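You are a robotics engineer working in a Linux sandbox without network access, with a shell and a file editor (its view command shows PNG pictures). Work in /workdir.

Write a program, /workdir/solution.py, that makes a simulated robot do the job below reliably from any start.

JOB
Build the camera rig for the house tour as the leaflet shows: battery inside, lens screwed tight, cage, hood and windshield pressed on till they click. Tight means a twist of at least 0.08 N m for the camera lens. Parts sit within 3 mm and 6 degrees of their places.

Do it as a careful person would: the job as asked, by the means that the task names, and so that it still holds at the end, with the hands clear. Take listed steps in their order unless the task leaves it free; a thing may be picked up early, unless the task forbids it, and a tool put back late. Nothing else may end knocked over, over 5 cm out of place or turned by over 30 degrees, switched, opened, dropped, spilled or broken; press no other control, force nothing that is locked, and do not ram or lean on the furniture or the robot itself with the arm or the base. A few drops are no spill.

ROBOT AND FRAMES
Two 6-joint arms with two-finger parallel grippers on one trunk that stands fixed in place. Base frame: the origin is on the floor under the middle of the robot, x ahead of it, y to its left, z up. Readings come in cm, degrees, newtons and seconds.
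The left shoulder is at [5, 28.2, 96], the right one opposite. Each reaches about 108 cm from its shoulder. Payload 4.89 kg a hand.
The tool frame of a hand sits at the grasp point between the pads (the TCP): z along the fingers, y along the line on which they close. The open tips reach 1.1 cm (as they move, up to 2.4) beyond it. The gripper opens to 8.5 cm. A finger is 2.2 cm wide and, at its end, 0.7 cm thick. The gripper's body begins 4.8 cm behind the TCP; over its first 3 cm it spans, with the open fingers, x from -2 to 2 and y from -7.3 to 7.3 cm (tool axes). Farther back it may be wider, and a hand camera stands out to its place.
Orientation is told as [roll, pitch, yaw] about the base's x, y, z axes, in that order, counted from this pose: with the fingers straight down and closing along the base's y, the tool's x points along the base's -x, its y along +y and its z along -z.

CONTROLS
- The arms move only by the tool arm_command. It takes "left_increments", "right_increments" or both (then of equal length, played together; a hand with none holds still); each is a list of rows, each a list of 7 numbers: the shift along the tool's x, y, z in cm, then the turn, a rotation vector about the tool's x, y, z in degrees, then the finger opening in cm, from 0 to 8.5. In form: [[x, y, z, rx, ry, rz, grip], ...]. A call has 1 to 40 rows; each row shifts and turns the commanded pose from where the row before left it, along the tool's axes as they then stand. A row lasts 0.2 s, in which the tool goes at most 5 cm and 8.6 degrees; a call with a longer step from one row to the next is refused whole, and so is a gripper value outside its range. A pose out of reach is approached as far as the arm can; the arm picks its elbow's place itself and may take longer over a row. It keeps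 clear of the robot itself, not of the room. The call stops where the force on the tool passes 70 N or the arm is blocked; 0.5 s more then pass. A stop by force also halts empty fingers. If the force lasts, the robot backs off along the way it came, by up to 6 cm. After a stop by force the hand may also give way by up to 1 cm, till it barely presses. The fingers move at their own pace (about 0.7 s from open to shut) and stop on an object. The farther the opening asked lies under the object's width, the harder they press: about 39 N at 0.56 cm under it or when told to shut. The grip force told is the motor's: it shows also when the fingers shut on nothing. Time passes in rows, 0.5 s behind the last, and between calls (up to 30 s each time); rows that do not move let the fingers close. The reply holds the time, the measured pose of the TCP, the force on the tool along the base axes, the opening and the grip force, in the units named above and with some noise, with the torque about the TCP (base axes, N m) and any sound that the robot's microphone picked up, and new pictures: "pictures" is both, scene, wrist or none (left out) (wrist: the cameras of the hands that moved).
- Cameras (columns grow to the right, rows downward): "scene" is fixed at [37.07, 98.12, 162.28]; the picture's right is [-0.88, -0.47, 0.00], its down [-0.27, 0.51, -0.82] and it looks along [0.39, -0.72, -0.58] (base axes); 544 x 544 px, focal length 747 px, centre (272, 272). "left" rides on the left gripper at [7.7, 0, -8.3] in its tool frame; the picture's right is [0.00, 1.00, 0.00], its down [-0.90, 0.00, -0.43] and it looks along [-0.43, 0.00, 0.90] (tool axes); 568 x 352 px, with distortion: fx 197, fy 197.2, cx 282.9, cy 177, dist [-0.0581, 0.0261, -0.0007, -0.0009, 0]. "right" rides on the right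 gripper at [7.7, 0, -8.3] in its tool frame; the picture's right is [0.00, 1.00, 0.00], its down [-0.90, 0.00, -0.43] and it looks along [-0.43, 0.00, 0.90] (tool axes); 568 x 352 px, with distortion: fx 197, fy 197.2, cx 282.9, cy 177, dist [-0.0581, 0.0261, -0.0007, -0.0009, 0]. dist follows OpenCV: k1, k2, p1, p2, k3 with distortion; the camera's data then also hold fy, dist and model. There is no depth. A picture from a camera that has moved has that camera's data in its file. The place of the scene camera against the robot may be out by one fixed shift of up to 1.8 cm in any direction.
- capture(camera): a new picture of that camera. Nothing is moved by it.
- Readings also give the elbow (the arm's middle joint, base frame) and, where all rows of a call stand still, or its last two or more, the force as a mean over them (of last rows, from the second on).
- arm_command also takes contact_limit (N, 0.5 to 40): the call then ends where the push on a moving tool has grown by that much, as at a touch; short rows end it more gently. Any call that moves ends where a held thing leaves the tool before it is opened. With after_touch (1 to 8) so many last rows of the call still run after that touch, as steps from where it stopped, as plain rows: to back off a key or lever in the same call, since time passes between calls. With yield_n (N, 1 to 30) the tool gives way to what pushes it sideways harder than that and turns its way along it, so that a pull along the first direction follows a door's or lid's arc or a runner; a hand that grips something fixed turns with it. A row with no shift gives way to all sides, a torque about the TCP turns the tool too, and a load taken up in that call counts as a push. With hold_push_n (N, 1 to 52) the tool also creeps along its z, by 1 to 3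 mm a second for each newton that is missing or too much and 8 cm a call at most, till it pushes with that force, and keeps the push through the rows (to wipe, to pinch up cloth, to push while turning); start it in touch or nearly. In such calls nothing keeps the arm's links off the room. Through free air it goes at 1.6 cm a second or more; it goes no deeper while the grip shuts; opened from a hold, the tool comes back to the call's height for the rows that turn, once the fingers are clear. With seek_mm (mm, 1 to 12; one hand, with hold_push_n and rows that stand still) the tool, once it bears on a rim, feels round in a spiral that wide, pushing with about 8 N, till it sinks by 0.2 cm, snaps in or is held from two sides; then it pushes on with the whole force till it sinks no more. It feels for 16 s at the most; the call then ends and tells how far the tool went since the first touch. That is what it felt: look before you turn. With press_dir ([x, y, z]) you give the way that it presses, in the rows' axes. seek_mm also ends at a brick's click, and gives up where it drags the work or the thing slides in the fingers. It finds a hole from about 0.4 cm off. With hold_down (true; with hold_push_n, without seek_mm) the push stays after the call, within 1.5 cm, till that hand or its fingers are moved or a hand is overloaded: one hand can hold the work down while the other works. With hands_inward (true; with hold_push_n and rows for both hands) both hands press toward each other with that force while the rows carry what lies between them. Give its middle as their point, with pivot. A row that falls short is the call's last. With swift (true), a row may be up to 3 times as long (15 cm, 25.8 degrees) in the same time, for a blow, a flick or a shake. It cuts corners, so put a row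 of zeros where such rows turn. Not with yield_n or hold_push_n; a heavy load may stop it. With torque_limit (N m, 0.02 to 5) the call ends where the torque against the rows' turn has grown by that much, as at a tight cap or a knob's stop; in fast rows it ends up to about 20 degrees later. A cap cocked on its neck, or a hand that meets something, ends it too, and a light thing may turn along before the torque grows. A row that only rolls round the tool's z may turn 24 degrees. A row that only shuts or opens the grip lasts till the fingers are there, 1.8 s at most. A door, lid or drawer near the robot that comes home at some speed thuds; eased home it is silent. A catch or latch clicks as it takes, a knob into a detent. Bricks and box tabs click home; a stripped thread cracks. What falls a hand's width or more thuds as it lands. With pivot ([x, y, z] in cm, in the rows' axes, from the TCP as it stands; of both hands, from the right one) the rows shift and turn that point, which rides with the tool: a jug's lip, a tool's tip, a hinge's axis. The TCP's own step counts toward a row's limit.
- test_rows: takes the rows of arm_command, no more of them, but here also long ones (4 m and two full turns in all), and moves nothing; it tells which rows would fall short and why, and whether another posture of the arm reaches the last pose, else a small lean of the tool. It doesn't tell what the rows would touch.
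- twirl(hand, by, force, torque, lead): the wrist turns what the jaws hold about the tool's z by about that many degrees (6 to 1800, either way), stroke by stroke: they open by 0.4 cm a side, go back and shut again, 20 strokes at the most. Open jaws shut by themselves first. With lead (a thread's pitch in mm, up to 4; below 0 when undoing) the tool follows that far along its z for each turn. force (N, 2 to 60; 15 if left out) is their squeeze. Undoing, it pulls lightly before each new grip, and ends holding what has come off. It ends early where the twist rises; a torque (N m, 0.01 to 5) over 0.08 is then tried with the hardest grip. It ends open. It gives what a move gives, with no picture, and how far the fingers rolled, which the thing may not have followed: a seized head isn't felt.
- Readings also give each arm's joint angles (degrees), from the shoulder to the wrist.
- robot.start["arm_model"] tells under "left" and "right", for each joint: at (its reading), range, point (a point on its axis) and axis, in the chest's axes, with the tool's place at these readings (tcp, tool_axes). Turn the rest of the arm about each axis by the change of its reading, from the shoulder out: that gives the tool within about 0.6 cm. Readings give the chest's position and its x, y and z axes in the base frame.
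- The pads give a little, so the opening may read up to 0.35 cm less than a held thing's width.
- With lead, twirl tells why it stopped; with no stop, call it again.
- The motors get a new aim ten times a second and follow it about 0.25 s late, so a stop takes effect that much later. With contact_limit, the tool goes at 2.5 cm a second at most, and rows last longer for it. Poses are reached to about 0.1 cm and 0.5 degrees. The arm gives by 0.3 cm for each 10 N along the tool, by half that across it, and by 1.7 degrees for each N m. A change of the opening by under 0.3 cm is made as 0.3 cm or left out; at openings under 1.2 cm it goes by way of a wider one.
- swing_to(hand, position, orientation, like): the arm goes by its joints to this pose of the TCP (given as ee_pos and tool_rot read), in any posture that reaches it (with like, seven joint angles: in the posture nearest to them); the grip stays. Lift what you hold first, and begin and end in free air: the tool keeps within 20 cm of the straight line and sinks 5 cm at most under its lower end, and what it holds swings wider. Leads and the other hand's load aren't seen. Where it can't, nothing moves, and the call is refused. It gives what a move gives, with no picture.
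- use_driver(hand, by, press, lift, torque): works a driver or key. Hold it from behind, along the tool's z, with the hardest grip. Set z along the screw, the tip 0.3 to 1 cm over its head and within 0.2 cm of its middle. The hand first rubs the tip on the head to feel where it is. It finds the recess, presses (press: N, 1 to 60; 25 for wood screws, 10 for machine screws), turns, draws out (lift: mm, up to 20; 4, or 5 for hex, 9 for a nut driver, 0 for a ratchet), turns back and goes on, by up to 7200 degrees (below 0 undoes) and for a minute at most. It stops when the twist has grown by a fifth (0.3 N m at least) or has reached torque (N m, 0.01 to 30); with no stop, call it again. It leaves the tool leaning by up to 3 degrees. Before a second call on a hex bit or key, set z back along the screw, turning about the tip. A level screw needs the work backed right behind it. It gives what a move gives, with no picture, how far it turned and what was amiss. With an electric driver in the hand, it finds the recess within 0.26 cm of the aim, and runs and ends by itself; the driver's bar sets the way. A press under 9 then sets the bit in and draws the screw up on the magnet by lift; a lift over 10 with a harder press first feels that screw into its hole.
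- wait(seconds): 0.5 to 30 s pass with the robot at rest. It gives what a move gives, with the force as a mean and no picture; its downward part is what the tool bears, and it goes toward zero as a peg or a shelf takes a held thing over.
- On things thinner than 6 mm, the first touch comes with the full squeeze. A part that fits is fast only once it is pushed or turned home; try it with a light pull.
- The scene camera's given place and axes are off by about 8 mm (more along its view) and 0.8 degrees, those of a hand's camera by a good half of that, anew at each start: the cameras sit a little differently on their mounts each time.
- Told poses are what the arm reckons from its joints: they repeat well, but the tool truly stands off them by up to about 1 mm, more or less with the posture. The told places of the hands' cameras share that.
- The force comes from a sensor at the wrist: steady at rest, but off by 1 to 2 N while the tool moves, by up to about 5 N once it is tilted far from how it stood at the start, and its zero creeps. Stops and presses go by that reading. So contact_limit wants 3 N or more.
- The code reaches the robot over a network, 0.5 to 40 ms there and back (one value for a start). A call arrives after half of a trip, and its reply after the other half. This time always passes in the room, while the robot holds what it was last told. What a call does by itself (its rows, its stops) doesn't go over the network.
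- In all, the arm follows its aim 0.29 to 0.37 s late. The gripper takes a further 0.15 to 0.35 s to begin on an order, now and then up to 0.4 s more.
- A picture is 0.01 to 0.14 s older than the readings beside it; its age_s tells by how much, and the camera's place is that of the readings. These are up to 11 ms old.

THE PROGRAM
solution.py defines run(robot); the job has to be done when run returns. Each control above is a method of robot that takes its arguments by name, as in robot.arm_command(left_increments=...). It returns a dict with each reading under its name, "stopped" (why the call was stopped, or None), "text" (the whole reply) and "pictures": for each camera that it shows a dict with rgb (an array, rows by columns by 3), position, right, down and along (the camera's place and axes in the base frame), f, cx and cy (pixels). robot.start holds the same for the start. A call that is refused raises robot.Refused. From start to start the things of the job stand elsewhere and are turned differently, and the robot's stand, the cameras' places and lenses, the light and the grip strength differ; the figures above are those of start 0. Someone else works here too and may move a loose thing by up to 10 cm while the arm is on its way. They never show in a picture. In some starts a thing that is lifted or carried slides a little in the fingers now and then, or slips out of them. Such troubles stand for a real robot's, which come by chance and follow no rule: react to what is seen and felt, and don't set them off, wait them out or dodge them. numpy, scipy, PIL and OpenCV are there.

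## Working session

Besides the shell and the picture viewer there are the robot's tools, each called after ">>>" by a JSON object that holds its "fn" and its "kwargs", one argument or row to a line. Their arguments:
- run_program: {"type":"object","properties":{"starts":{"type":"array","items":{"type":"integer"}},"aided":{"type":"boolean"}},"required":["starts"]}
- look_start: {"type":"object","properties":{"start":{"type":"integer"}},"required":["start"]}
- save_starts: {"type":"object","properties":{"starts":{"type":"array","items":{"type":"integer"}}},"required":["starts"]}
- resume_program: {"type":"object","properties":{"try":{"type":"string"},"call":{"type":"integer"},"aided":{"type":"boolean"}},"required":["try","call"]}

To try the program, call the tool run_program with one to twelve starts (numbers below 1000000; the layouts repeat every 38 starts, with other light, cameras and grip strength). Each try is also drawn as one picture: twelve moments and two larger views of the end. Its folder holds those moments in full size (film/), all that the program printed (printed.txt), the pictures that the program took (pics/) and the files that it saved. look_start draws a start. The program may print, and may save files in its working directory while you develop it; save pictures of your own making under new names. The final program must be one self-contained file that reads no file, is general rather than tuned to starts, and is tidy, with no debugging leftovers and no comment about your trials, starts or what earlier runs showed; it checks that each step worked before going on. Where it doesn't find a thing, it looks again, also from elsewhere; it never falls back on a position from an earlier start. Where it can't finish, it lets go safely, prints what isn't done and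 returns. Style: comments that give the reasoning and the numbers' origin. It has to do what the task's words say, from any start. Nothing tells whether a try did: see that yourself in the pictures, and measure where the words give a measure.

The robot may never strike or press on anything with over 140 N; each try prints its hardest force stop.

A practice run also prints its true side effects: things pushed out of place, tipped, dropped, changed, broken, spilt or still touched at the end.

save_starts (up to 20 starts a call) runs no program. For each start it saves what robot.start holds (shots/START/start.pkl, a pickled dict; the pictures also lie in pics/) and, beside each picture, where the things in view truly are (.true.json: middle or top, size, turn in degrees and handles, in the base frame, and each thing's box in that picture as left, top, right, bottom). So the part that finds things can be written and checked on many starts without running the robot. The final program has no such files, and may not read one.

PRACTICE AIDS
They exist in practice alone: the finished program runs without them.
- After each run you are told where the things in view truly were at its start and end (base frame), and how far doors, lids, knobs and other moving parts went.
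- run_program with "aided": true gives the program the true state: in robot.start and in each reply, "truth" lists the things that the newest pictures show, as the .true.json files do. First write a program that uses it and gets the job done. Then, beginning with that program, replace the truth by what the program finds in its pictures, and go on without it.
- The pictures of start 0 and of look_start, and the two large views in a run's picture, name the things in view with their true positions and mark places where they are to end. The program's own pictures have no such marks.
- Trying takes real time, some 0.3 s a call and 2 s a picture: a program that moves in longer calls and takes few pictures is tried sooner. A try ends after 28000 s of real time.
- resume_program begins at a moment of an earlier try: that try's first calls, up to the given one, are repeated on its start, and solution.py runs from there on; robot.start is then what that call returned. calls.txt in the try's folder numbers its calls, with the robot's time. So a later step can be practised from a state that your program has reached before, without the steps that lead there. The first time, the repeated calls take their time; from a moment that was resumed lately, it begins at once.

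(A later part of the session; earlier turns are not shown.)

```bash
cd /workdir && cat src/i_grasp.py src/j_hand.py
```

```text
# ----------------------------------------------------------------------------------------------
# The parts: where each belongs and how it can be gripped
# ----------------------------------------------------------------------------------------------

class Grip:
    """Poses of the TCP in a part's frame that close on the same two faces, with their costs.
    shut: the opening to ask for, which sets the squeeze. flush: the tips must reach the table."""

    def __init__(self, width, poses, costs, shut=0.0, flush=False):
        self.width, self.poses, self.costs = width, poses, costs
        self.shut, self.flush = shut, flush
        self.opening = min(width + 1.4, 8.5)
        self.bulk = finger_bulk(width + 0.1) + hand_bulk(self.opening)


def find_grasps(part, across, *extents):
    """The Grip on two faces of a box in the part's frame; across numbers the closing axis.

    For each direction of approach, in steps of 15 degrees, it keeps the fingertip positions with
    the best hold: of all, and of those that stay over the table or over the host's rim."""
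    ends, closing = np.array([span(extent) for extent in extents], float), np.eye(3)[across]
    grip = Grip(np.ptp(ends[across]), None, None, part.squeeze)
    ends[across] = ends[across].mean()
    cells = [np.linspace(a, b, int((b - a) / 0.2) + 1) for a, b in ends]
    face = np.array(list(itertools.product(*cells)))
    # A round part touches along a line, which holds about as well as a strip of 1.5 cm.
    cell_area = np.prod([b - a or 1.5 for a, b in np.delete(ends, across, 0)]) / len(face)
    floors = [(up, (part.shape.hull @ up).min() + margin) for up in part.ups or [Z]
              for margin in (0.25, 0.9)]
    floors += [(part.way, (part.shape.hull @ part.way).min() + part.rim + 0.2)]
    first = frame(ends.mean(1), np.roll(closing, 1), np.roll(closing, 2))
    poses, costs = [], []
    for F in (first @ turn(Y, a) @ turn(Z, b) for a in range(0, 360, 15) for b in (0, 180)):
        x, _, z = apply(inv(F), face).T
        tips = np.array(list(itertools.product(np.arange(-8, 9) * 0.35, [0],
                                               z.min() + np.arange(0.6, 5, 0.1))))
        aside, behind = 1.1 - np.abs(x - tips[:, :1]), tips[:, 2:] - z
        touch = np.clip(np.minimum(aside, np.minimum(behind, 3.76 - behind)) / 0.5, 0, 1)
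        area = touch.sum(1) * cell_area
        tips, touch, area = tips[area > 0.4], touch[area > 0.4], area[area > 0.4]
        # Weight and push twist the part in the jaws unless they pass through the touched patch.
        touch /= touch.sum(1, keepdims=True)
        arm = touch @ face - part.shape.middle * Z
        cost = (1.5 / area + 0.3 * np.abs(touch @ x - tips[:, 0]) + 0.05 * np.linalg.norm(arm, axis=1)
                + 0.4 * np.linalg.norm(np.cross(arm, part.way), axis=1))
        tried = F @ pose(tips - fingertip(grip.width) * Z)
        hands = grip.bulk.at(tried)
        cost[hands.clearance(part.bulk, 0.1) < 0.04] = np.inf
        above = [np.isfinite(cost)] + [-hands.reach(-up) >= floor for up, floor in floors]
        best = {np.where(a & b, cost, np.inf).argmin()
                for a, b in itertools.combinations_with_replacement(above, 2)
                if (a & b & above[0]).any()}
        poses += [tried[k] for k in sorted(best)]
        costs += [cost[k] for k in sorted(best)]
    grip.poses, grip.costs = np.array(poses), np.array(costs)
    return grip


def edge_grip():
    """A filter that has fallen flat offers only its side edges, which get a gentle 14 N. The poses
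    are 5 mm short of the table; the rest is felt."""
    poses = [frame((0, side * (0.36 + fingertip(4.6)), 3.6), -side * Y, way * Z)
             for side in (1, -1) for way in (1, -1)]
    return Grip(4.6, np.array(poses), np.full(4, 2.0), shut=4.35, flush=True)


class Part(Thing):
    """seat: its pose on its host. It comes off along way, in its own frame, and is clear of the
    host after rim cm. faces: for find_grasps. push: the force that makes it click, if it does.
    slack: how far over its seat it is guided so well that it may be let go, to slide home."""

    def __init__(self, name, host, seat, rim, faces, spins=1, ups=(), way=Z, push=0, squeeze=0.0,
                 slack=0.0):
        super().__init__(name, spins, ups)
        self.host, self.seat, self.rim, self.way, self.slack = host, seat, rim, way, slack
        self.faces, self.push, self.squeeze = faces, push, squeeze
        self.fastens = bool(push) or name == "lens"
        self.on = self.fast = False
        self.dragged_from = []

    def grips(self):
        grips = [find_grasps(self, *faces) for faces in self.faces]
        return grips + [edge_grip()] if self.name == "filter" else grips

    @property
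    def home(self):
        return self.like(self.host.pose @ self.seat, self.pose)

    @property
    def height(self):
        """How far it is from its seat, along the way on."""
        return (inv(self.home) @ self.pose)[:3, 3] @ self.way

    @property
    def lodged(self):
        """Whether it sticks on or in its host, and so has to come off the way it goes on."""
        return bool(self.pose is not None and self.host and self.host.on
                    and gap(self.pose, self.home)[0] < self.rim + 0.5)


def make_parts():
    """The parts in the leaflet's order. Seats and rims were felt out with the robot's hand."""
    any_side, round_part = [Z, -Z, Y, -Y, X, -X], {"spins": 24, "ups": [Z, Y, -Z]}
    column, cell = (3.56, 2.96, (5.5, 10)), (2.4, 1.8, (0, 6.2))
    tripod = Part("tripod", None, None, 0, [(0, *column), (1, *column)])
    battery = Part("battery", tripod, shift(z=5.2), 4.8, [(0, *cell), (1, *cell)], 2, [Z, Y, X],
                   slack=2.0)
    cage = Part("cage", tripod, shift(z=8.8), 1.2,
                [(1, 4.58, 3.98, (0, 4.57)), (0, 6.48, 3.98, (3.4, 4.57)),
                 (0, 4.58, 3.98, (0, 2.85))], ups=any_side[:4], push=24)
    body = (5.6, 5.54, (0, 3.19))
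    camera = Part("camera", cage, shift(0, 1.6, 6.2) @ turn(X, 90), 1.17, [(0, *body), (1, *body)],
                  ups=any_side, way=Y)
    lens = Part("lens", camera, shift(0, 0.57, 3.2), 0.55, [(0, 3.32, 0, (0.5, 2.28))], **round_part)
    hood = Part("hood", lens, shift(z=2.38), 0.65, [(0, 4.08, 0, (0.72, 2.0))], push=19,
                **round_part)
    light = Part("light", cage, shift(6.9, 0, 3.4), 1.57,
                 [(1, 4.0, (-1.0, 1.16), (2.9, 6.44)), (0, 5.38, (-1.7, 1.16), (2.16, 6.44))]
                 + [(1, rail, (-1.7, 1.16), (2.16, 6.44)) for rail in ((2.04, 2.69), (-2.69, -2.04))],
                 ups=any_side)
    gel = Part("filter", light, shift(0, -1.21, 2.55), 3.89, [(1, 4.0, 0.28, (0, 5.32))], 2,
               [Z, Y, X], slack=2.0)
    microphone = Part("microphone", cage, shift(-6.7, 0, 3.4), 1.78,
                      [(0, 1.6, 0, (4.3, 7.85)), (0, 1.6, 0, (0, 3.8))], **round_part)
    windshield = Part("windshield", microphone, shift(z=4.25), 3.9, [(0, 3.38, 0, (0.42, 4.14))],
                      push=9, squeeze=2.3, **round_part)       # foam: 4 N at this opening
    return [tripod, battery, cage, camera, lens, hood, light, gel, microphone, windshield]


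# ----------------------------------------------------------------------------------------------
# One arm with its gripper and camera
# ----------------------------------------------------------------------------------------------

class Trouble(Exception):
    """Something did not go as it should, so the table has to be looked at anew."""


class Hand:
    def __init__(self, robot, side):
        self.robot, self.side = robot, side
        self.kin, self.eye = Kinematics(robot.start, side), Eye(robot.start["pictures"][side])
        self.mirror = np.array([1, 1 if side == "left" else -1, 1])
        self.load = self.grasp = None       # the held part, and the TCP's pose in its frame
        self.snaps = 0
        self.read(robot.start)
        self.aim, self.opening = self.T, self.width     # what the arm and the jaws were last told

    def read(self, reply):
        """Takes in a reply, and returns why the call was stopped."""
        side = self.side
        axes = Rotation.from_euler("xyz", reply[side + "_tool_rot"], degrees=True).as_matrix()
        self.T = pose(reply[side + "_ee_pos"], axes @ FINGERS_DOWN)
        self.q = np.array(reply[side + "_joint angles"])[JOINTS]
        self.width = min(reply[side + "_width"], 8.5)
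        self.pinch = reply[side + "_gripper_force"]
        self.text = reply["text"]
        self.snaps += any("heard" in line and ("snap" in line or "click" in line)
                          for line in self.text.splitlines())
        if self.load:
            self.load.pose = self.T @ inv(self.grasp)
        return reply["stopped"]

    def take(self, part):
        self.load, self.grasp = part, inv(part.pose) @ self.T
        part.views, part.on, part.fast = [], False, False

    @property
    def empty(self):
        """Jaws that have met nothing are either shut, or do not press."""
        return self.width < 0.12 or self.pinch < 1.5

    def lose(self):
        """Rises from where the part may now lie, and counts its place as unknown."""
        part, self.load = self.load, None
        part.pose = None
        self.line(shift(z=5) @ self.aim, 1.0, contact_limit=8)
        raise Trouble(f"the {part.name} has slipped out of the {self.side} hand")

    # What the arm can do

    def bulk(self):
        return arm_bulk(self.kin, self.q).grown(0.7) + hand_bulk(self.width).at(self.T)

    def strain(self, q):
        """A cost that grows toward a stretched elbow, a folded wrist or a joint's end."""
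        slack = np.min([q[:, 2] - 10, 75 - np.abs(q[:, 4] - 90),
                        np.minimum(q - self.kin.low, self.kin.high - q).min(1) - 4], 0)
        with np.errstate(invalid="ignore"):
            return np.where(slack > 0, np.exp(-slack / 8), np.inf)

    def room(self, poses, hand, obstacles):
        """For each pose of the TCP, which carries the bulk hand: the gap to the obstacles and to
        the arm's own forearm; minus infinity where it is out of reach."""
        q = self.kin.inverse(poses)
        gaps = np.full(len(q), -np.inf)
        able = np.flatnonzero(np.isfinite(self.strain(q)))
        forearm = bar(self.kin.points[2], self.kin.points[3], 4.5)
        for k in np.array_split(able, len(able) // 500 + 1) if len(able) else ():
            whole = arm_bulk(self.kin, q[k]).grown(0.7) + hand.at(poses[k])
            folded = hand.at(inv(self.kin.links(q[k])[:, 2]) @ poses[k])
            gaps[k] = np.minimum(whole.clearance(obstacles), folded.clearance(forearm))
        return gaps

    def legs(self, stops, cm, degrees):
        """Poses through the stops in steps of at most this size. The TCP goes straight, while the
        hand turns as it would if the joints turned evenly. None if a stop is out of reach."""
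        q, poses = self.kin.inverse(stops), []
        if np.isnan(q).any():
            return None
        for A, B, qa, qb in zip(stops, stops[1:], q, q[1:]):
            coarse = self.kin.forward(np.linspace(qa, qb, 21))
            turned = 20 * gap(coarse[:-1], coarse[1:])[1].max()
            count = int(max(gap(A, B)[0] / cm, turned / degrees)) + 1
            leg = self.kin.forward(np.linspace(qa, qb, count + 1))
            leg[:, :3, 3] = np.linspace(A[:3, 3], B[:3, 3], count + 1)
            poses += [*leg[1:-1], B, B]     # a row of rest keeps the corner from being cut
        return np.array(poses)

    def route(self, goals, obstacles):
        """Stops on a way to the first of the goals that has one. The way keeps 1.5 cm clear, or as
        much as its ends allow. Low ways are tried first, so that a load would not fall far."""
        hand = hand_bulk(self.width)
        if self.load:
            hand += self.load.bulk.at(inv(self.grasp))
        goals = np.reshape(goals, (-1, 4, 4))
        goals = goals[self.room(goals, hand, obstacles) > 0]
        attempts = [(goal, n) for goal in goals for n in range(20)]
        attempts += zip(itertools.cycle(goals), range(20, 300))
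        random = np.random.default_rng(0)
        for goal, attempt in attempts:
            ends = np.array([self.aim, goal])
            vias = pose(np.outer(ends[:, 2, 3].max() + 4 * (attempt - 1) - ends[:, 2, 3], Z)) @ ends
            if attempt > 6:     # backed off along the fingers, rolled and shifted at random
                vias = (pose(random.normal((0, 0, 3), 2 + attempt / 25, (2, 3))) @ ends
                        @ pose(np.outer(random.uniform(-10, 0, 2), Z))
                        @ turn(Z, random.normal(0, attempt / 6, 2)))
            stops = np.array([self.aim, *vias, goal]) if attempt else ends
            poses = self.legs(stops, 1.0, 3.0)
            if poses is not None:
                spare = np.nan_to_num(self.room(ends, hand, obstacles), neginf=0.3) - 0.1
                away = gap(poses[:, None], ends)[0]
                # A start that seems to touch something has to be left quickly.
                need = spare + 0.2 * away + np.minimum(0.5 * away, np.maximum(-spare, 0))
                need = np.minimum(need.min(1), 1.5 if attempt < 150 else 0.8)
                if (self.room(poses, hand, obstacles) >= need).all():
                    return stops
        raise Trouble(f"the {self.side} arm finds no free way")

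    # Moves

    def rows(self, aims, **options):
        """One call that leads the arm's aim through these poses; returns why it stopped, or None.

        Rows count from the last aim, which the arm misses by up to 0.5 mm and 0.25 degrees about
        each axis. Counting them from the measured pose would add that error a second time."""
        chain = np.concatenate([[self.aim], aims])
        steps = inv(chain[:-1]) @ chain[1:]
        rows = np.c_[steps[:, :3, 3], turn_vector(steps), np.full(len(steps), self.opening)]
        increments = {self.side + "_increments": rows.tolist()}
        stopped = self.read(self.robot.arm_command(**increments, **options))
        touch = re.search(r"row (\d+).*row's line", stopped or "")
        self.aim = chain[int(touch[1])] if touch else chain[-1]
        if touch or "hold_push_n" in options:
            way = unit((self.aim - chain[int(touch[1]) - 1])[:3, 3]) if touch else self.aim[:3, 2]
            self.aim = pose(way * (way @ (self.T - self.aim)[:3, 3])) @ self.aim
        distance, angle = gap(self.aim, self.T)
        if (stopped and not touch) or distance > 1.5 or angle > 4:
            self.aim = self.T
        if self.load and (self.empty or self.opening == 0 and "left the tool" in (stopped or "")):
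            self.lose()
        return stopped

    def follow(self, poses, **options):
        """Moves through the poses, a row for each; returns why it stopped, or None."""
        for first in range(0, len(poses), 40):
            distance, angle = gap(self.aim, poses[first])
            if distance > 4.9 or angle > 8.4:
                return "the arm has fallen behind"
            stopped = self.rows(poses[first:first + 40], **options)
            if stopped:
                return stopped
        return None

    def line(self, goal, step=2.0, **options):
        distance, angle = gap(self.aim, goal)
        count = int(max(distance / step, angle / 6)) + 1
        return self.follow(blend(self.aim, squared(goal), np.arange(1, count + 1) / count), **options)

    def settle(self, goal):
        """Goes straight to a near goal, and makes up for an aim that is not where it was thought."""
        for _ in range(3):
            if self.line(goal):
                raise Trouble(f"the {self.side} arm was stopped")
            distance, angle = gap(self.T, goal)
            if distance < 0.15 and angle < 0.9:
                break
            self.aim = self.T

    def travel(self, goals, obstacles):
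        stops = self.route(goals, obstacles)
        if self.follow(self.legs(stops, 3.5, 7.0)):
            raise Trouble(f"the {self.side} arm was stopped on its way")
        distance, angle = gap(self.T, stops[-1])
        if distance > 0.15 or angle > 0.9:
            self.settle(stops[-1])

    def jaws(self, opening):
        if opening != self.opening:
            self.opening = opening
            self.rows(self.aim[None])

    def twirl(self, **options):
        self.read(self.robot.twirl(hand=self.side, **options))
        self.aim, self.opening = self.T, self.width

    def picture(self):
        return self.robot.capture(camera=self.side)["pictures"][self.side]
```

```bash
cd /workdir && cat src/k_bench.py
```

```text
# ----------------------------------------------------------------------------------------------
# The bench: what is known about the table, and how it is kept up to date by looking
# ----------------------------------------------------------------------------------------------

# The left hand's survey (the right one's is mirrored): the camera's place, the spot that it
# looks at, and the way of the picture's long side. Every spot in reach is seen from three sides.
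SURVEY = [((58, 44, 102), (80, 38, 75), Y), ((58, 12, 102), (80, 20, 75), Y),
          ((70, 20, 104), (79, 0, 75), X), ((80, 6, 102), (83, 24, 75), X),
          ((76, 28, 102), (92, 28, 75), Y), ((88, 32, 104), (83, 30, 75), X),
          ((80, 58, 102), (82, 38, 75), X)]
PARKED = (52, 52, 104)
BACK = 7.0          # how far the open hand comes in and leaves straight along its fingers
HOVER = 3.0         # how far over the table, or short of a rim, a carried part stops for a look
# Before anything is seen: the table with parts of up to 11 cm, and where the leaflet may stand.
UNSEEN = crate((58, 150), 200, (0, 85)) + crate((96, 150), 200, (0, 33)).at(
    shift(96, 0, TABLE_TOP) @ turn(Y, 29) @ shift(-96, 0, 0))
# The ways in which a part may slide between the pads: along the tool's x and z, and about its y.
SLIDES = np.array([(x, 0, z, 0, a, 0) for x in np.linspace(-2, 2, 33)
                   for z in np.linspace(-2, 2, 33) for a in range(-27, 28, 3)])
# The ways in which the rig may skid on the table.
SKIDS = np.array([(x, y, 0, 0, 0, a) for x in np.linspace(-2.4, 2.4, 33)
                  for y in np.linspace(-2.4, 2.4, 33) for a in range(-9, 10, 3)])


def aims(place, target, rolls=np.arange(0, 360, 15)):
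    """Poses of the TCP that put the camera at a place, with the target clear above the fingers."""
    facing = frame(place, np.subtract(target, place), Y)[..., None, :, :]
    return facing @ turn(Z, rolls) @ turn(X, -12) @ inv(CAMERA_MOUNT)


def label_vote(battery, views):
    """Above 0 if the battery's pale print lies 3.4 to 4.8 cm up its broad faces, as it does when
    the battery is the right way round."""
    x, z = np.meshgrid(np.linspace(-0.7, 0.7, 8), np.linspace(0.8, 5.4, 24))
    printed = np.where((z > 3.3) & (z < 4.9), 1.0, 0) - ((z > 2.5) & (z < 3.3) | (z > 4.9))
    pattern = (printed - printed[::-1])[:, 0]
    pattern -= np.polyval(np.polyfit(z[:, 0], pattern, 1), z[:, 0])     # blind to shading
    vote = 0
    for view, side in itertools.product(views, (1, -1)):
        points = apply(battery.pose, np.dstack([x, 0 * x + side * 0.9, z]))
        eye, pixels = view.pose[:3, 3], view.project(points).astype(np.float32)
        facing = side * unit(eye - battery.middle) @ battery.pose[:3, 1]
        hidden = np.isfinite(view.robot_bulk.cast(eye, unit(points - eye).reshape(-1, 3)))
        if facing > 0.3 and view.eye.inside(pixels).all() and not hidden.any():
            red = cv2.remap(view.image, pixels, None, cv2.INTER_LINEAR)[..., 0]
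            vote += facing * np.log(red + 0.05).mean(1) @ pattern
    return vote


class Bench:
    def __init__(self, robot):
        self.hands = [Hand(robot, "left"), Hand(robot, "right")]
        squarely = range(-45, 46, 15)
        self.table, self.leaflet = Thing("table", yaws=[0]), Thing("leaflet", yaws=squarely)
        self.boards = [Thing("left board", yaws=squarely), Thing("right board", yaws=squarely)]
        self.parts = make_parts()
        self.tripod, self.battery, self.cage, self.camera, self.lens, self.hood = self.parts[:6]
        self.surveys = 0

    @property
    def scene(self):
        things = [self.table, self.leaflet, *self.boards, *self.parts]
        return [thing for thing in things if thing.pose is not None]

    @property
    def edge(self):
        """The x of the table's front edge."""
        return self.table.middle[0] + self.table.shape.low[0]

    @property
    def rig(self):
        return [self.tripod] + [part for part in self.parts[1:] if part.on]

    @property
    def loads(self):
        return [hand.load for hand in self.hands]

    def other(self, hand):
        return self.hands[hand is self.hands[0]]

    def clutter(self, *without):
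        """The bulk of all but the arms. Loose parts are the least certain, and the easiest upset."""
        total = UNSEEN if self.table.pose is None else NOTHING
        for thing in self.scene:
            if thing not in without:
                known = thing in (self.table, *self.boards, *self.rig)
                total += thing.bulk.grown(0 if known else 0.3).at(thing.pose)
        return total

    def travel(self, hand, goals):
        hand.travel(goals, self.clutter(hand.load) + self.other(hand).bulk())

    def park(self, hand):
        """Out of the other arm's way. A load is kept low and over the table."""
        goal = pose(PARKED * hand.mirror, FINGERS_DOWN)
        if hand.load:
            places = np.array([(x, y, z) for z in (88, 94, 100) for y in (50, 40) for x in (72, 64)])
            goals = pose(places * hand.mirror, np.array([hand.T[:3, :3], FINGERS_DOWN])[:, None])
            goals = goals.reshape(-1, 4, 4)
            bulk = hand_bulk(hand.width) + hand.load.bulk.at(inv(hand.grasp))
            goal = goals[hand.room(goals, bulk, self.clutter(hand.load)).argmax()]
        if gap(hand.T, goal)[0] > 1:
            self.travel(hand, goal)

    # Looking

    def look(self, hand):
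        pads = hand.T @ turn(Z, [0, 180]) @ shift(0, hand.width / 2, fingertip(hand.width))
        bulk = sum(((finger_bulk(h.width) + palm_bulk(h.width)).at(h.T) for h in self.hands), NOTHING)
        other = self.other(hand)
        return View(hand.picture(), hand.eye, bulk + arm_bulk(other.kin, other.q), pads)

    def look_round(self, hand, stations):
        """A view from each station, or from higher up where there is no room for the hand."""
        views = []
        self.park(self.other(hand))
        hand.jaws(8.5)
        for place, target, wide in stations:
            poses = aims(place + np.outer([0, 4, 8, 12], Z), target).reshape(-1, 4, 4)
            obstacles = self.clutter() + self.other(hand).bulk()
            cost = (np.abs(hand.kin.inverse(poses) - hand.q).max(1) / 300
                    - np.abs(poses[:, :3, 1] @ wide) + np.repeat([0, 0.4, 0.8, 1.2], 24))
            free = np.flatnonzero(hand.room(poses, hand_bulk(8.5), obstacles) > 1)
            if len(free):
                self.travel(hand, poses[free[cost[free].argsort()[:10]]])
                views.append(self.look(hand))
        return views

    def survey(self):
        """Views of the whole table from the empty hands, from other places each time."""
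        offset = np.random.default_rng(self.surveys).normal(0, 3 * (self.surveys > 0), (7, 3))
        self.surveys += 1
        views = []
        for hand in self.hands:
            if not hand.load:
                views += self.look_round(hand, [
                    (place * hand.mirror + aside * [1, 1, 0], target * hand.mirror, wide)
                    for (place, target, wide), aside in zip(SURVEY, offset)])
        return views

    def ground(self, thing):
        """The cells of the FIELD on which the thing may be found."""
        points = np.dstack([FIELD, np.full(FIELD.shape[:2], TABLE_TOP)])
        where = (np.abs(FIELD - self.table.middle[:2]) < self.table.shape.high[:2] - 1).all(-1)
        if thing in self.boards:
            where &= (FIELD[..., 1] > self.table.middle[1]) == (thing is self.boards[0])
        if thing is not self.leaflet:       # neither under the leaflet nor behind it
            x, y, _ = np.moveaxis(apply(inv(self.leaflet.pose), points), -1, 0)
            where &= (x < 0) | (np.abs(y) > 22)
        return where

    def find(self, thing, views):
        """Searches the views. A find has edges where the model has them: a share of 0.7 or more
        is usual, while shadows and print that are taken for a part stay under 0.5."""
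        where, finds = self.ground(thing), []
        for _ in range(3):
            gain, support = search(thing, views, self.scene, where)
            finds.append((support * (gain > 0.5), thing.pose))
            if finds[-1][0] > 0.6:
                break
            where = where & (np.linalg.norm(FIELD - thing.middle[:2], axis=-1) > 7)
        support, thing.pose = max(finds, key=lambda find: find[0])
        thing.views = [view for view in views if view.eye.inside(view.project(thing.middle))]
        if thing is self.battery and label_vote(thing, thing.views) < 0:
            thing.pose = thing.pose @ shift(z=6.2) @ turn(Y, 180)
        return support

    def first_survey(self):
        """Finds the large things, fits the cameras' true seats to them, then finds the parts."""
        views = self.survey()
        for hand in self.hands:
            get_used_to(hand.eye, [view for view in views if view.eye is hand.eye])
        find_table(self.table, views)
        for thing in (self.leaflet, *self.boards, self.tripod):
            self.find(thing, views)
        support = fit(views, [standing([thing]) for thing in self.scene], self.scene,
                      (5, 4, 3, 2, 1.5, 1, 1, 0.8, 0.8), calibrate=True)
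        if min(support.values()) < 0.5:
            for thing in self.scene:
                thing.pose = None
            raise Trouble("the table, its boards and the tripod are not seen clearly")
        self.find_parts(self.parts[1:], views)

    def find_parts(self, parts, views):
        """Large ones first, since each find helps to explain the pictures for the next."""
        for part in parts:
            part.pose = None
        for part in sorted(parts, key=lambda part: -part.shape.faces[2].mean()):
            if self.find(part, views) < 0.5:
                part.pose = None

    def evidence(self, thing, views):
        """The mean gain of the thing's colours in the views, and how many views' worth is seen."""
        backdrops = [Backdrop(view, [t for t in self.scene if t is not thing]) for view in views]
        _, gain, seen = weigh(thing.shape, thing.pose[None], backdrops, 200)
        return gain[0], seen[0]

    def check_for_moves(self, view):
        """A loose part in plain view must be where it was."""
        for part in self.parts:
            if part.pose is not None and not part.on and part not in self.loads:
                if np.linalg.norm(part.middle - view.pose[:3, 3]) < 35:
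                    gain, seen = self.evidence(part, [view])
                    if gain < 0 and seen > 0.7:
                        raise Trouble(f"the {part.name} is no longer where it was")

    def confirm(self, part, view):
        """Refines a lying part's pose with a close view, which has the last word on its place."""
        self.check_for_moves(view)
        part.views.append(view)
        if len(part.views) > 1:
            fit(part.views, [loose(part) if part.ups else standing([part])], self.scene)
        sliding = Freedom([part], pose(part.middle), [1, 1, 0.002, 0.02, 0.02, 5])
        if fit([view], [sliding], self.scene, (5, 4, 3, 2, 1.5, 1, 0.8), 0.001)[part] < 0.4:
            raise Trouble(f"the {part.name} is not as it was")

    def take_stock(self):
        """A new survey, after which every thing is either seen where it is or counted as lost."""
        if self.table.pose is None:
            return self.first_survey()
        views = self.survey()

        def stays(thing, freedom):
            return (fit(views, [freedom], self.scene)[thing] > 0.5
                    and self.evidence(thing, views)[0] > 0.3)

        for thing in (self.leaflet, *self.boards):
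            if not stays(thing, standing([thing])):
                self.find(thing, views)
        moved = self.tripod not in self.loads and not stays(self.tripod, standing(self.rig))
        if moved:
            self.find_rig(views)
        if self.tripod.on:
            views += self.inspect()
        if moved and len(self.rig) == 1:        # its place has to be judged anew
            self.tripod.on = False
        lying = [part for part in self.parts[1:] if not part.on and part not in self.loads]
        for part in lying:
            part.views = [view for view in views + part.views[-1:] * part.lodged
                          if part.pose is not None and view.eye.inside(view.project(part.middle))]
        self.find_parts([part for part in lying if part.pose is None
                         or not (part.lodged or stays(part, loose(part)))], views)

    def inspect(self):
        """Looks at the rig from four sides and checks each seat, that of a missing part too."""
        centre = apply(self.tripod.pose, 14 * Z)
        views = [view for hand in self.hands if not hand.load for view in self.look_round(hand, [
            (centre + offset * hand.mirror, centre, Y) for offset in ((-15, 13, 11), (3, 19, 13))])]
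        self.follow_rig(views)
        for part in self.parts[1:]:
            if part not in self.loads and (part.on or part.pose is None or part.lodged):
                self.check_seat(part, views)
        return views

    def find_rig(self, views):
        """The tripod's legs look alike, so what it carries helps to tell how it is turned."""
        carried = {part: inv(self.tripod.pose) @ part.pose for part in self.rig}
        for part in carried:
            part.pose = None
        self.find(self.tripod, views)
        finds = []
        for T in self.tripod.pose @ turn(Z, [0, 120, 240]):
            for part, offset in carried.items():
                part.pose = T @ offset
            support = fit(views, [standing(self.rig)], self.scene)
            finds.append((np.mean(list(support.values())), support[self.tripod], self.tripod.pose))
        _, support, T = max(finds, key=lambda find: find[0])
        for part, offset in carried.items():
            part.pose = T @ offset
        self.tripod.views = views
        if support < 0.5:
            raise Trouble("the tripod is not seen standing")

    def follow_rig(self, views):
        """The light rig skids at a touch. Fits it as a whole, with each finished part on its seat;
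        if its edges are not found nearby, it is searched for."""
        for part in self.rig[1:]:
            if part.fast:
                part.pose = part.home
        before = {part: part.pose for part in self.rig}

        def fitted(move, sigmas):
            for part, T in before.items():
                part.pose = move @ T
            shares = np.array(list(fit(views, [standing(self.rig)], self.scene, sigmas).values()))
            return (shares.sum() / max((shares > 0).sum(), 1),      # a hidden part has no say
                    self.tripod.pose @ inv(before[self.tripod]))

        support, move = fitted(np.eye(4), (6, 5, 4, 3, 2, 1.5))
        if support < 0.6:
            moves = before[self.tripod] @ small_move(SKIDS) @ inv(before[self.tripod])
            for part, T in before.items():
                part.pose = T
            scores = sum(weigh_edges(part, moves @ T, views, self.scene) for part, T in before.items())
            if fitted(moves[scores.argmax()], (3, 2.5, 2, 1.5))[0] < support:
                fitted(move, (1.5,))

    def check_seat(self, part, views):
        """Looks for the part on its seat and along its way there. It is on if it sits within the
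        job's 3 mm and 6 degrees, or is yet to be pressed home. A hidden part stays as it was,
        and so does one that has clicked or is screwed on."""
        if part.host.pose is None or not part.host.on:
            part.on = False
            return
        if part.fast and part.fastens:
            part.on, part.pose = True, part.home
            return
        before, part.pose = part.pose, part.host.pose @ part.seat
        part.pose = part.pose if before is None else part.like(part.pose, before)
        if self.evidence(part, views)[1] < 0.15:
            part.pose = before
            return
        tried = part.pose @ pose(np.outer(np.arange(0, part.rim + 0.5, 0.1), part.way))
        clearest = tried[weigh_edges(part, tried, views, self.scene).argmax()]
        rest, results = [other for other in self.rig if other is not part], []
        # A looser fit always finds a few more edges, which the seated one is given credit for.
        for part.pose, play, credit in ((tried[0], 0.02, 0.08), (clearest, 0.3, 0)):
            support = fit(views, [standing(rest), loose(part, play, 10 * play)], self.scene)[part]
            gain = self.evidence(part, views)[0]
            results.append((support + credit + 0.2 * min(gain, 0.5), support > 0.4 and gain > -0.2,
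                            part.pose))
        _, seen, part.pose = max(results, key=lambda result: result[0])
        allowed = part.rim if part.fastens else 0
        nearest = part.home @ pose(np.clip(part.height, 0, allowed) * part.way)
        distance, angle = gap(*np.array([part.pose, nearest]) @ pose(part.shape.middle))
        part.on = seen and distance < 0.3 and angle < 6 and part is not self.hood
        part.fast = part.on and not part.fastens
        part.pose, part.views = nearest if part.on else part.pose if seen else None, views

    def measure_load(self, hand, views, freedoms=()):
        """Fits the held part together with the other freedoms. The pads keep it in their plane,
        but within that it may have slid by more than a fit from its old pose would find."""
        part, before = hand.load, hand.load.pose
        play = 0.1 if len(views) > 1 else 0.002     # one view cannot tell depth
        pivot = pose(part.middle, hand.T[:3, :3])

        def fitted(start, others=(), sigmas=(2, 1.7, 1.4, 1.2, 1, 0.8)):
            part.pose = start
            between = Freedom([part], pivot, [0.5, play, 0.5, 10 * play, 10, 10 * play])
            return fit(views, [between, *others], self.scene, sigmas)

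        support = fitted(before, freedoms, (3, 2.5, 2, 1.7, 1.4, 1.2, 1, 0.8, 0.8))
        results, part.pose = [(support[part] + 0.04, support[part], part.pose)], before
        tried = pivot @ small_move(SLIDES) @ inv(pivot) @ before
        scores = weigh_edges(part, tried, views, self.scene)
        scores[scores < 0.8 * scores.max()] = -np.inf
        corners = apply(tried, part.shape.hull[::len(part.shape.hull) // 8])
        for _ in range(4):      # the best guesses that are 2.5 mm or more from all that are done
            done = apply(results[-1][2], part.shape.hull[::len(part.shape.hull) // 8])
            scores[np.abs(corners - done).max((1, 2)) < 0.25] = -np.inf
            if scores.max() > -np.inf:
                k = scores.argmax()
                scores[np.abs(corners - corners[k]).max((1, 2)) < 0.25] = -np.inf
                again = fitted(tried[k])[part]
                results.append((again, again, part.pose))
        _, support[part], part.pose = max(results, key=lambda result: result[0])
        hand.grasp = inv(part.pose) @ hand.T
        return support

    def rig_freedoms(self, host):
        """The rig slides easily, and the host may sit a little loosely on it."""
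        play = Freedom([host], pose(host.middle), [0.1, 0.1, 0.1, 0.1, 0.1, 2])
        return [standing(self.rig), play]

    def viewpoints(self, hand, part, target):
        """Poses from which the free hand sees the held part meet its seat, the best first: near,
        unhidden, from a little above, and across the line of sight of the hand that holds it."""
        worker = self.other(hand)
        at_rim = target @ pose(part.rim * part.way)
        spot = apply(at_rim, part.shape.middle - part.way * np.ptp(part.shape.hull @ part.way) / 2)
        path = target @ pose(np.outer([0, part.rim + HOVER], part.way)) @ worker.grasp
        path = np.concatenate([path, path[:1] @ shift(z=-BACK)])
        sweep = hand_bulk(worker.width + 1.4).at(path) + arm_bulk(worker.kin, worker.kin.inverse(path))
        sweep = sum((Bulk(poses, sweep.halves, sweep.radii) for poses in sweep.poses), NOTHING)
        ways = DIRECTIONS[(DIRECTIONS[:, 2] > 0.15) & (DIRECTIONS[:, 2] < 0.8)]
        places = np.vstack([spot + distance * ways for distance in (14, 19)])
        points = apply(at_rim, part.shape.points[::len(part.shape.points) // 40])
        hiders = [thing for thing in self.rig if thing is not part.host]
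        own_line = unit(spot - (at_rim @ worker.grasp @ CAMERA_MOUNT)[:3, 3])
        merit = []
        for place in places:
            depth, _ = first_hit(place, unit(points - place),
                                 hand_bulk(worker.width).at(at_rim @ worker.grasp), hiders)
            shown = np.mean(depth > np.linalg.norm(points - place, axis=1))
            across = np.linalg.norm(np.cross(unit(spot - place), own_line))
            backed = min(0.5 - unit(spot - place)[2], 1)        # by the table rather than the wall
            merit.append(shown * across * backed * np.linalg.norm(spot - place) ** -0.5)
        poses = aims(places, spot, np.arange(0, 360, 30))
        merit = np.array(merit)[:, None] * (1 - 0.15 * np.abs(poses[..., 2, 1]))
        poses, merit = poses.reshape(-1, 4, 4), merit.ravel()
        merit /= 1 + hand.strain(hand.kin.inverse(poses))
        merit[hand.room(poses, hand_bulk(hand.width), self.clutter() + sweep) < 1.9] = 0
        if merit.max() == 0:
            raise Trouble(f"there is no place from which to watch the {part.name}")
        best = merit.reshape(len(places), -1).argmax(1) + np.arange(len(places)) * 12
        best = best[np.argsort(-merit[best])[:15]]
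        return poses[best[merit[best] > 0]]
```

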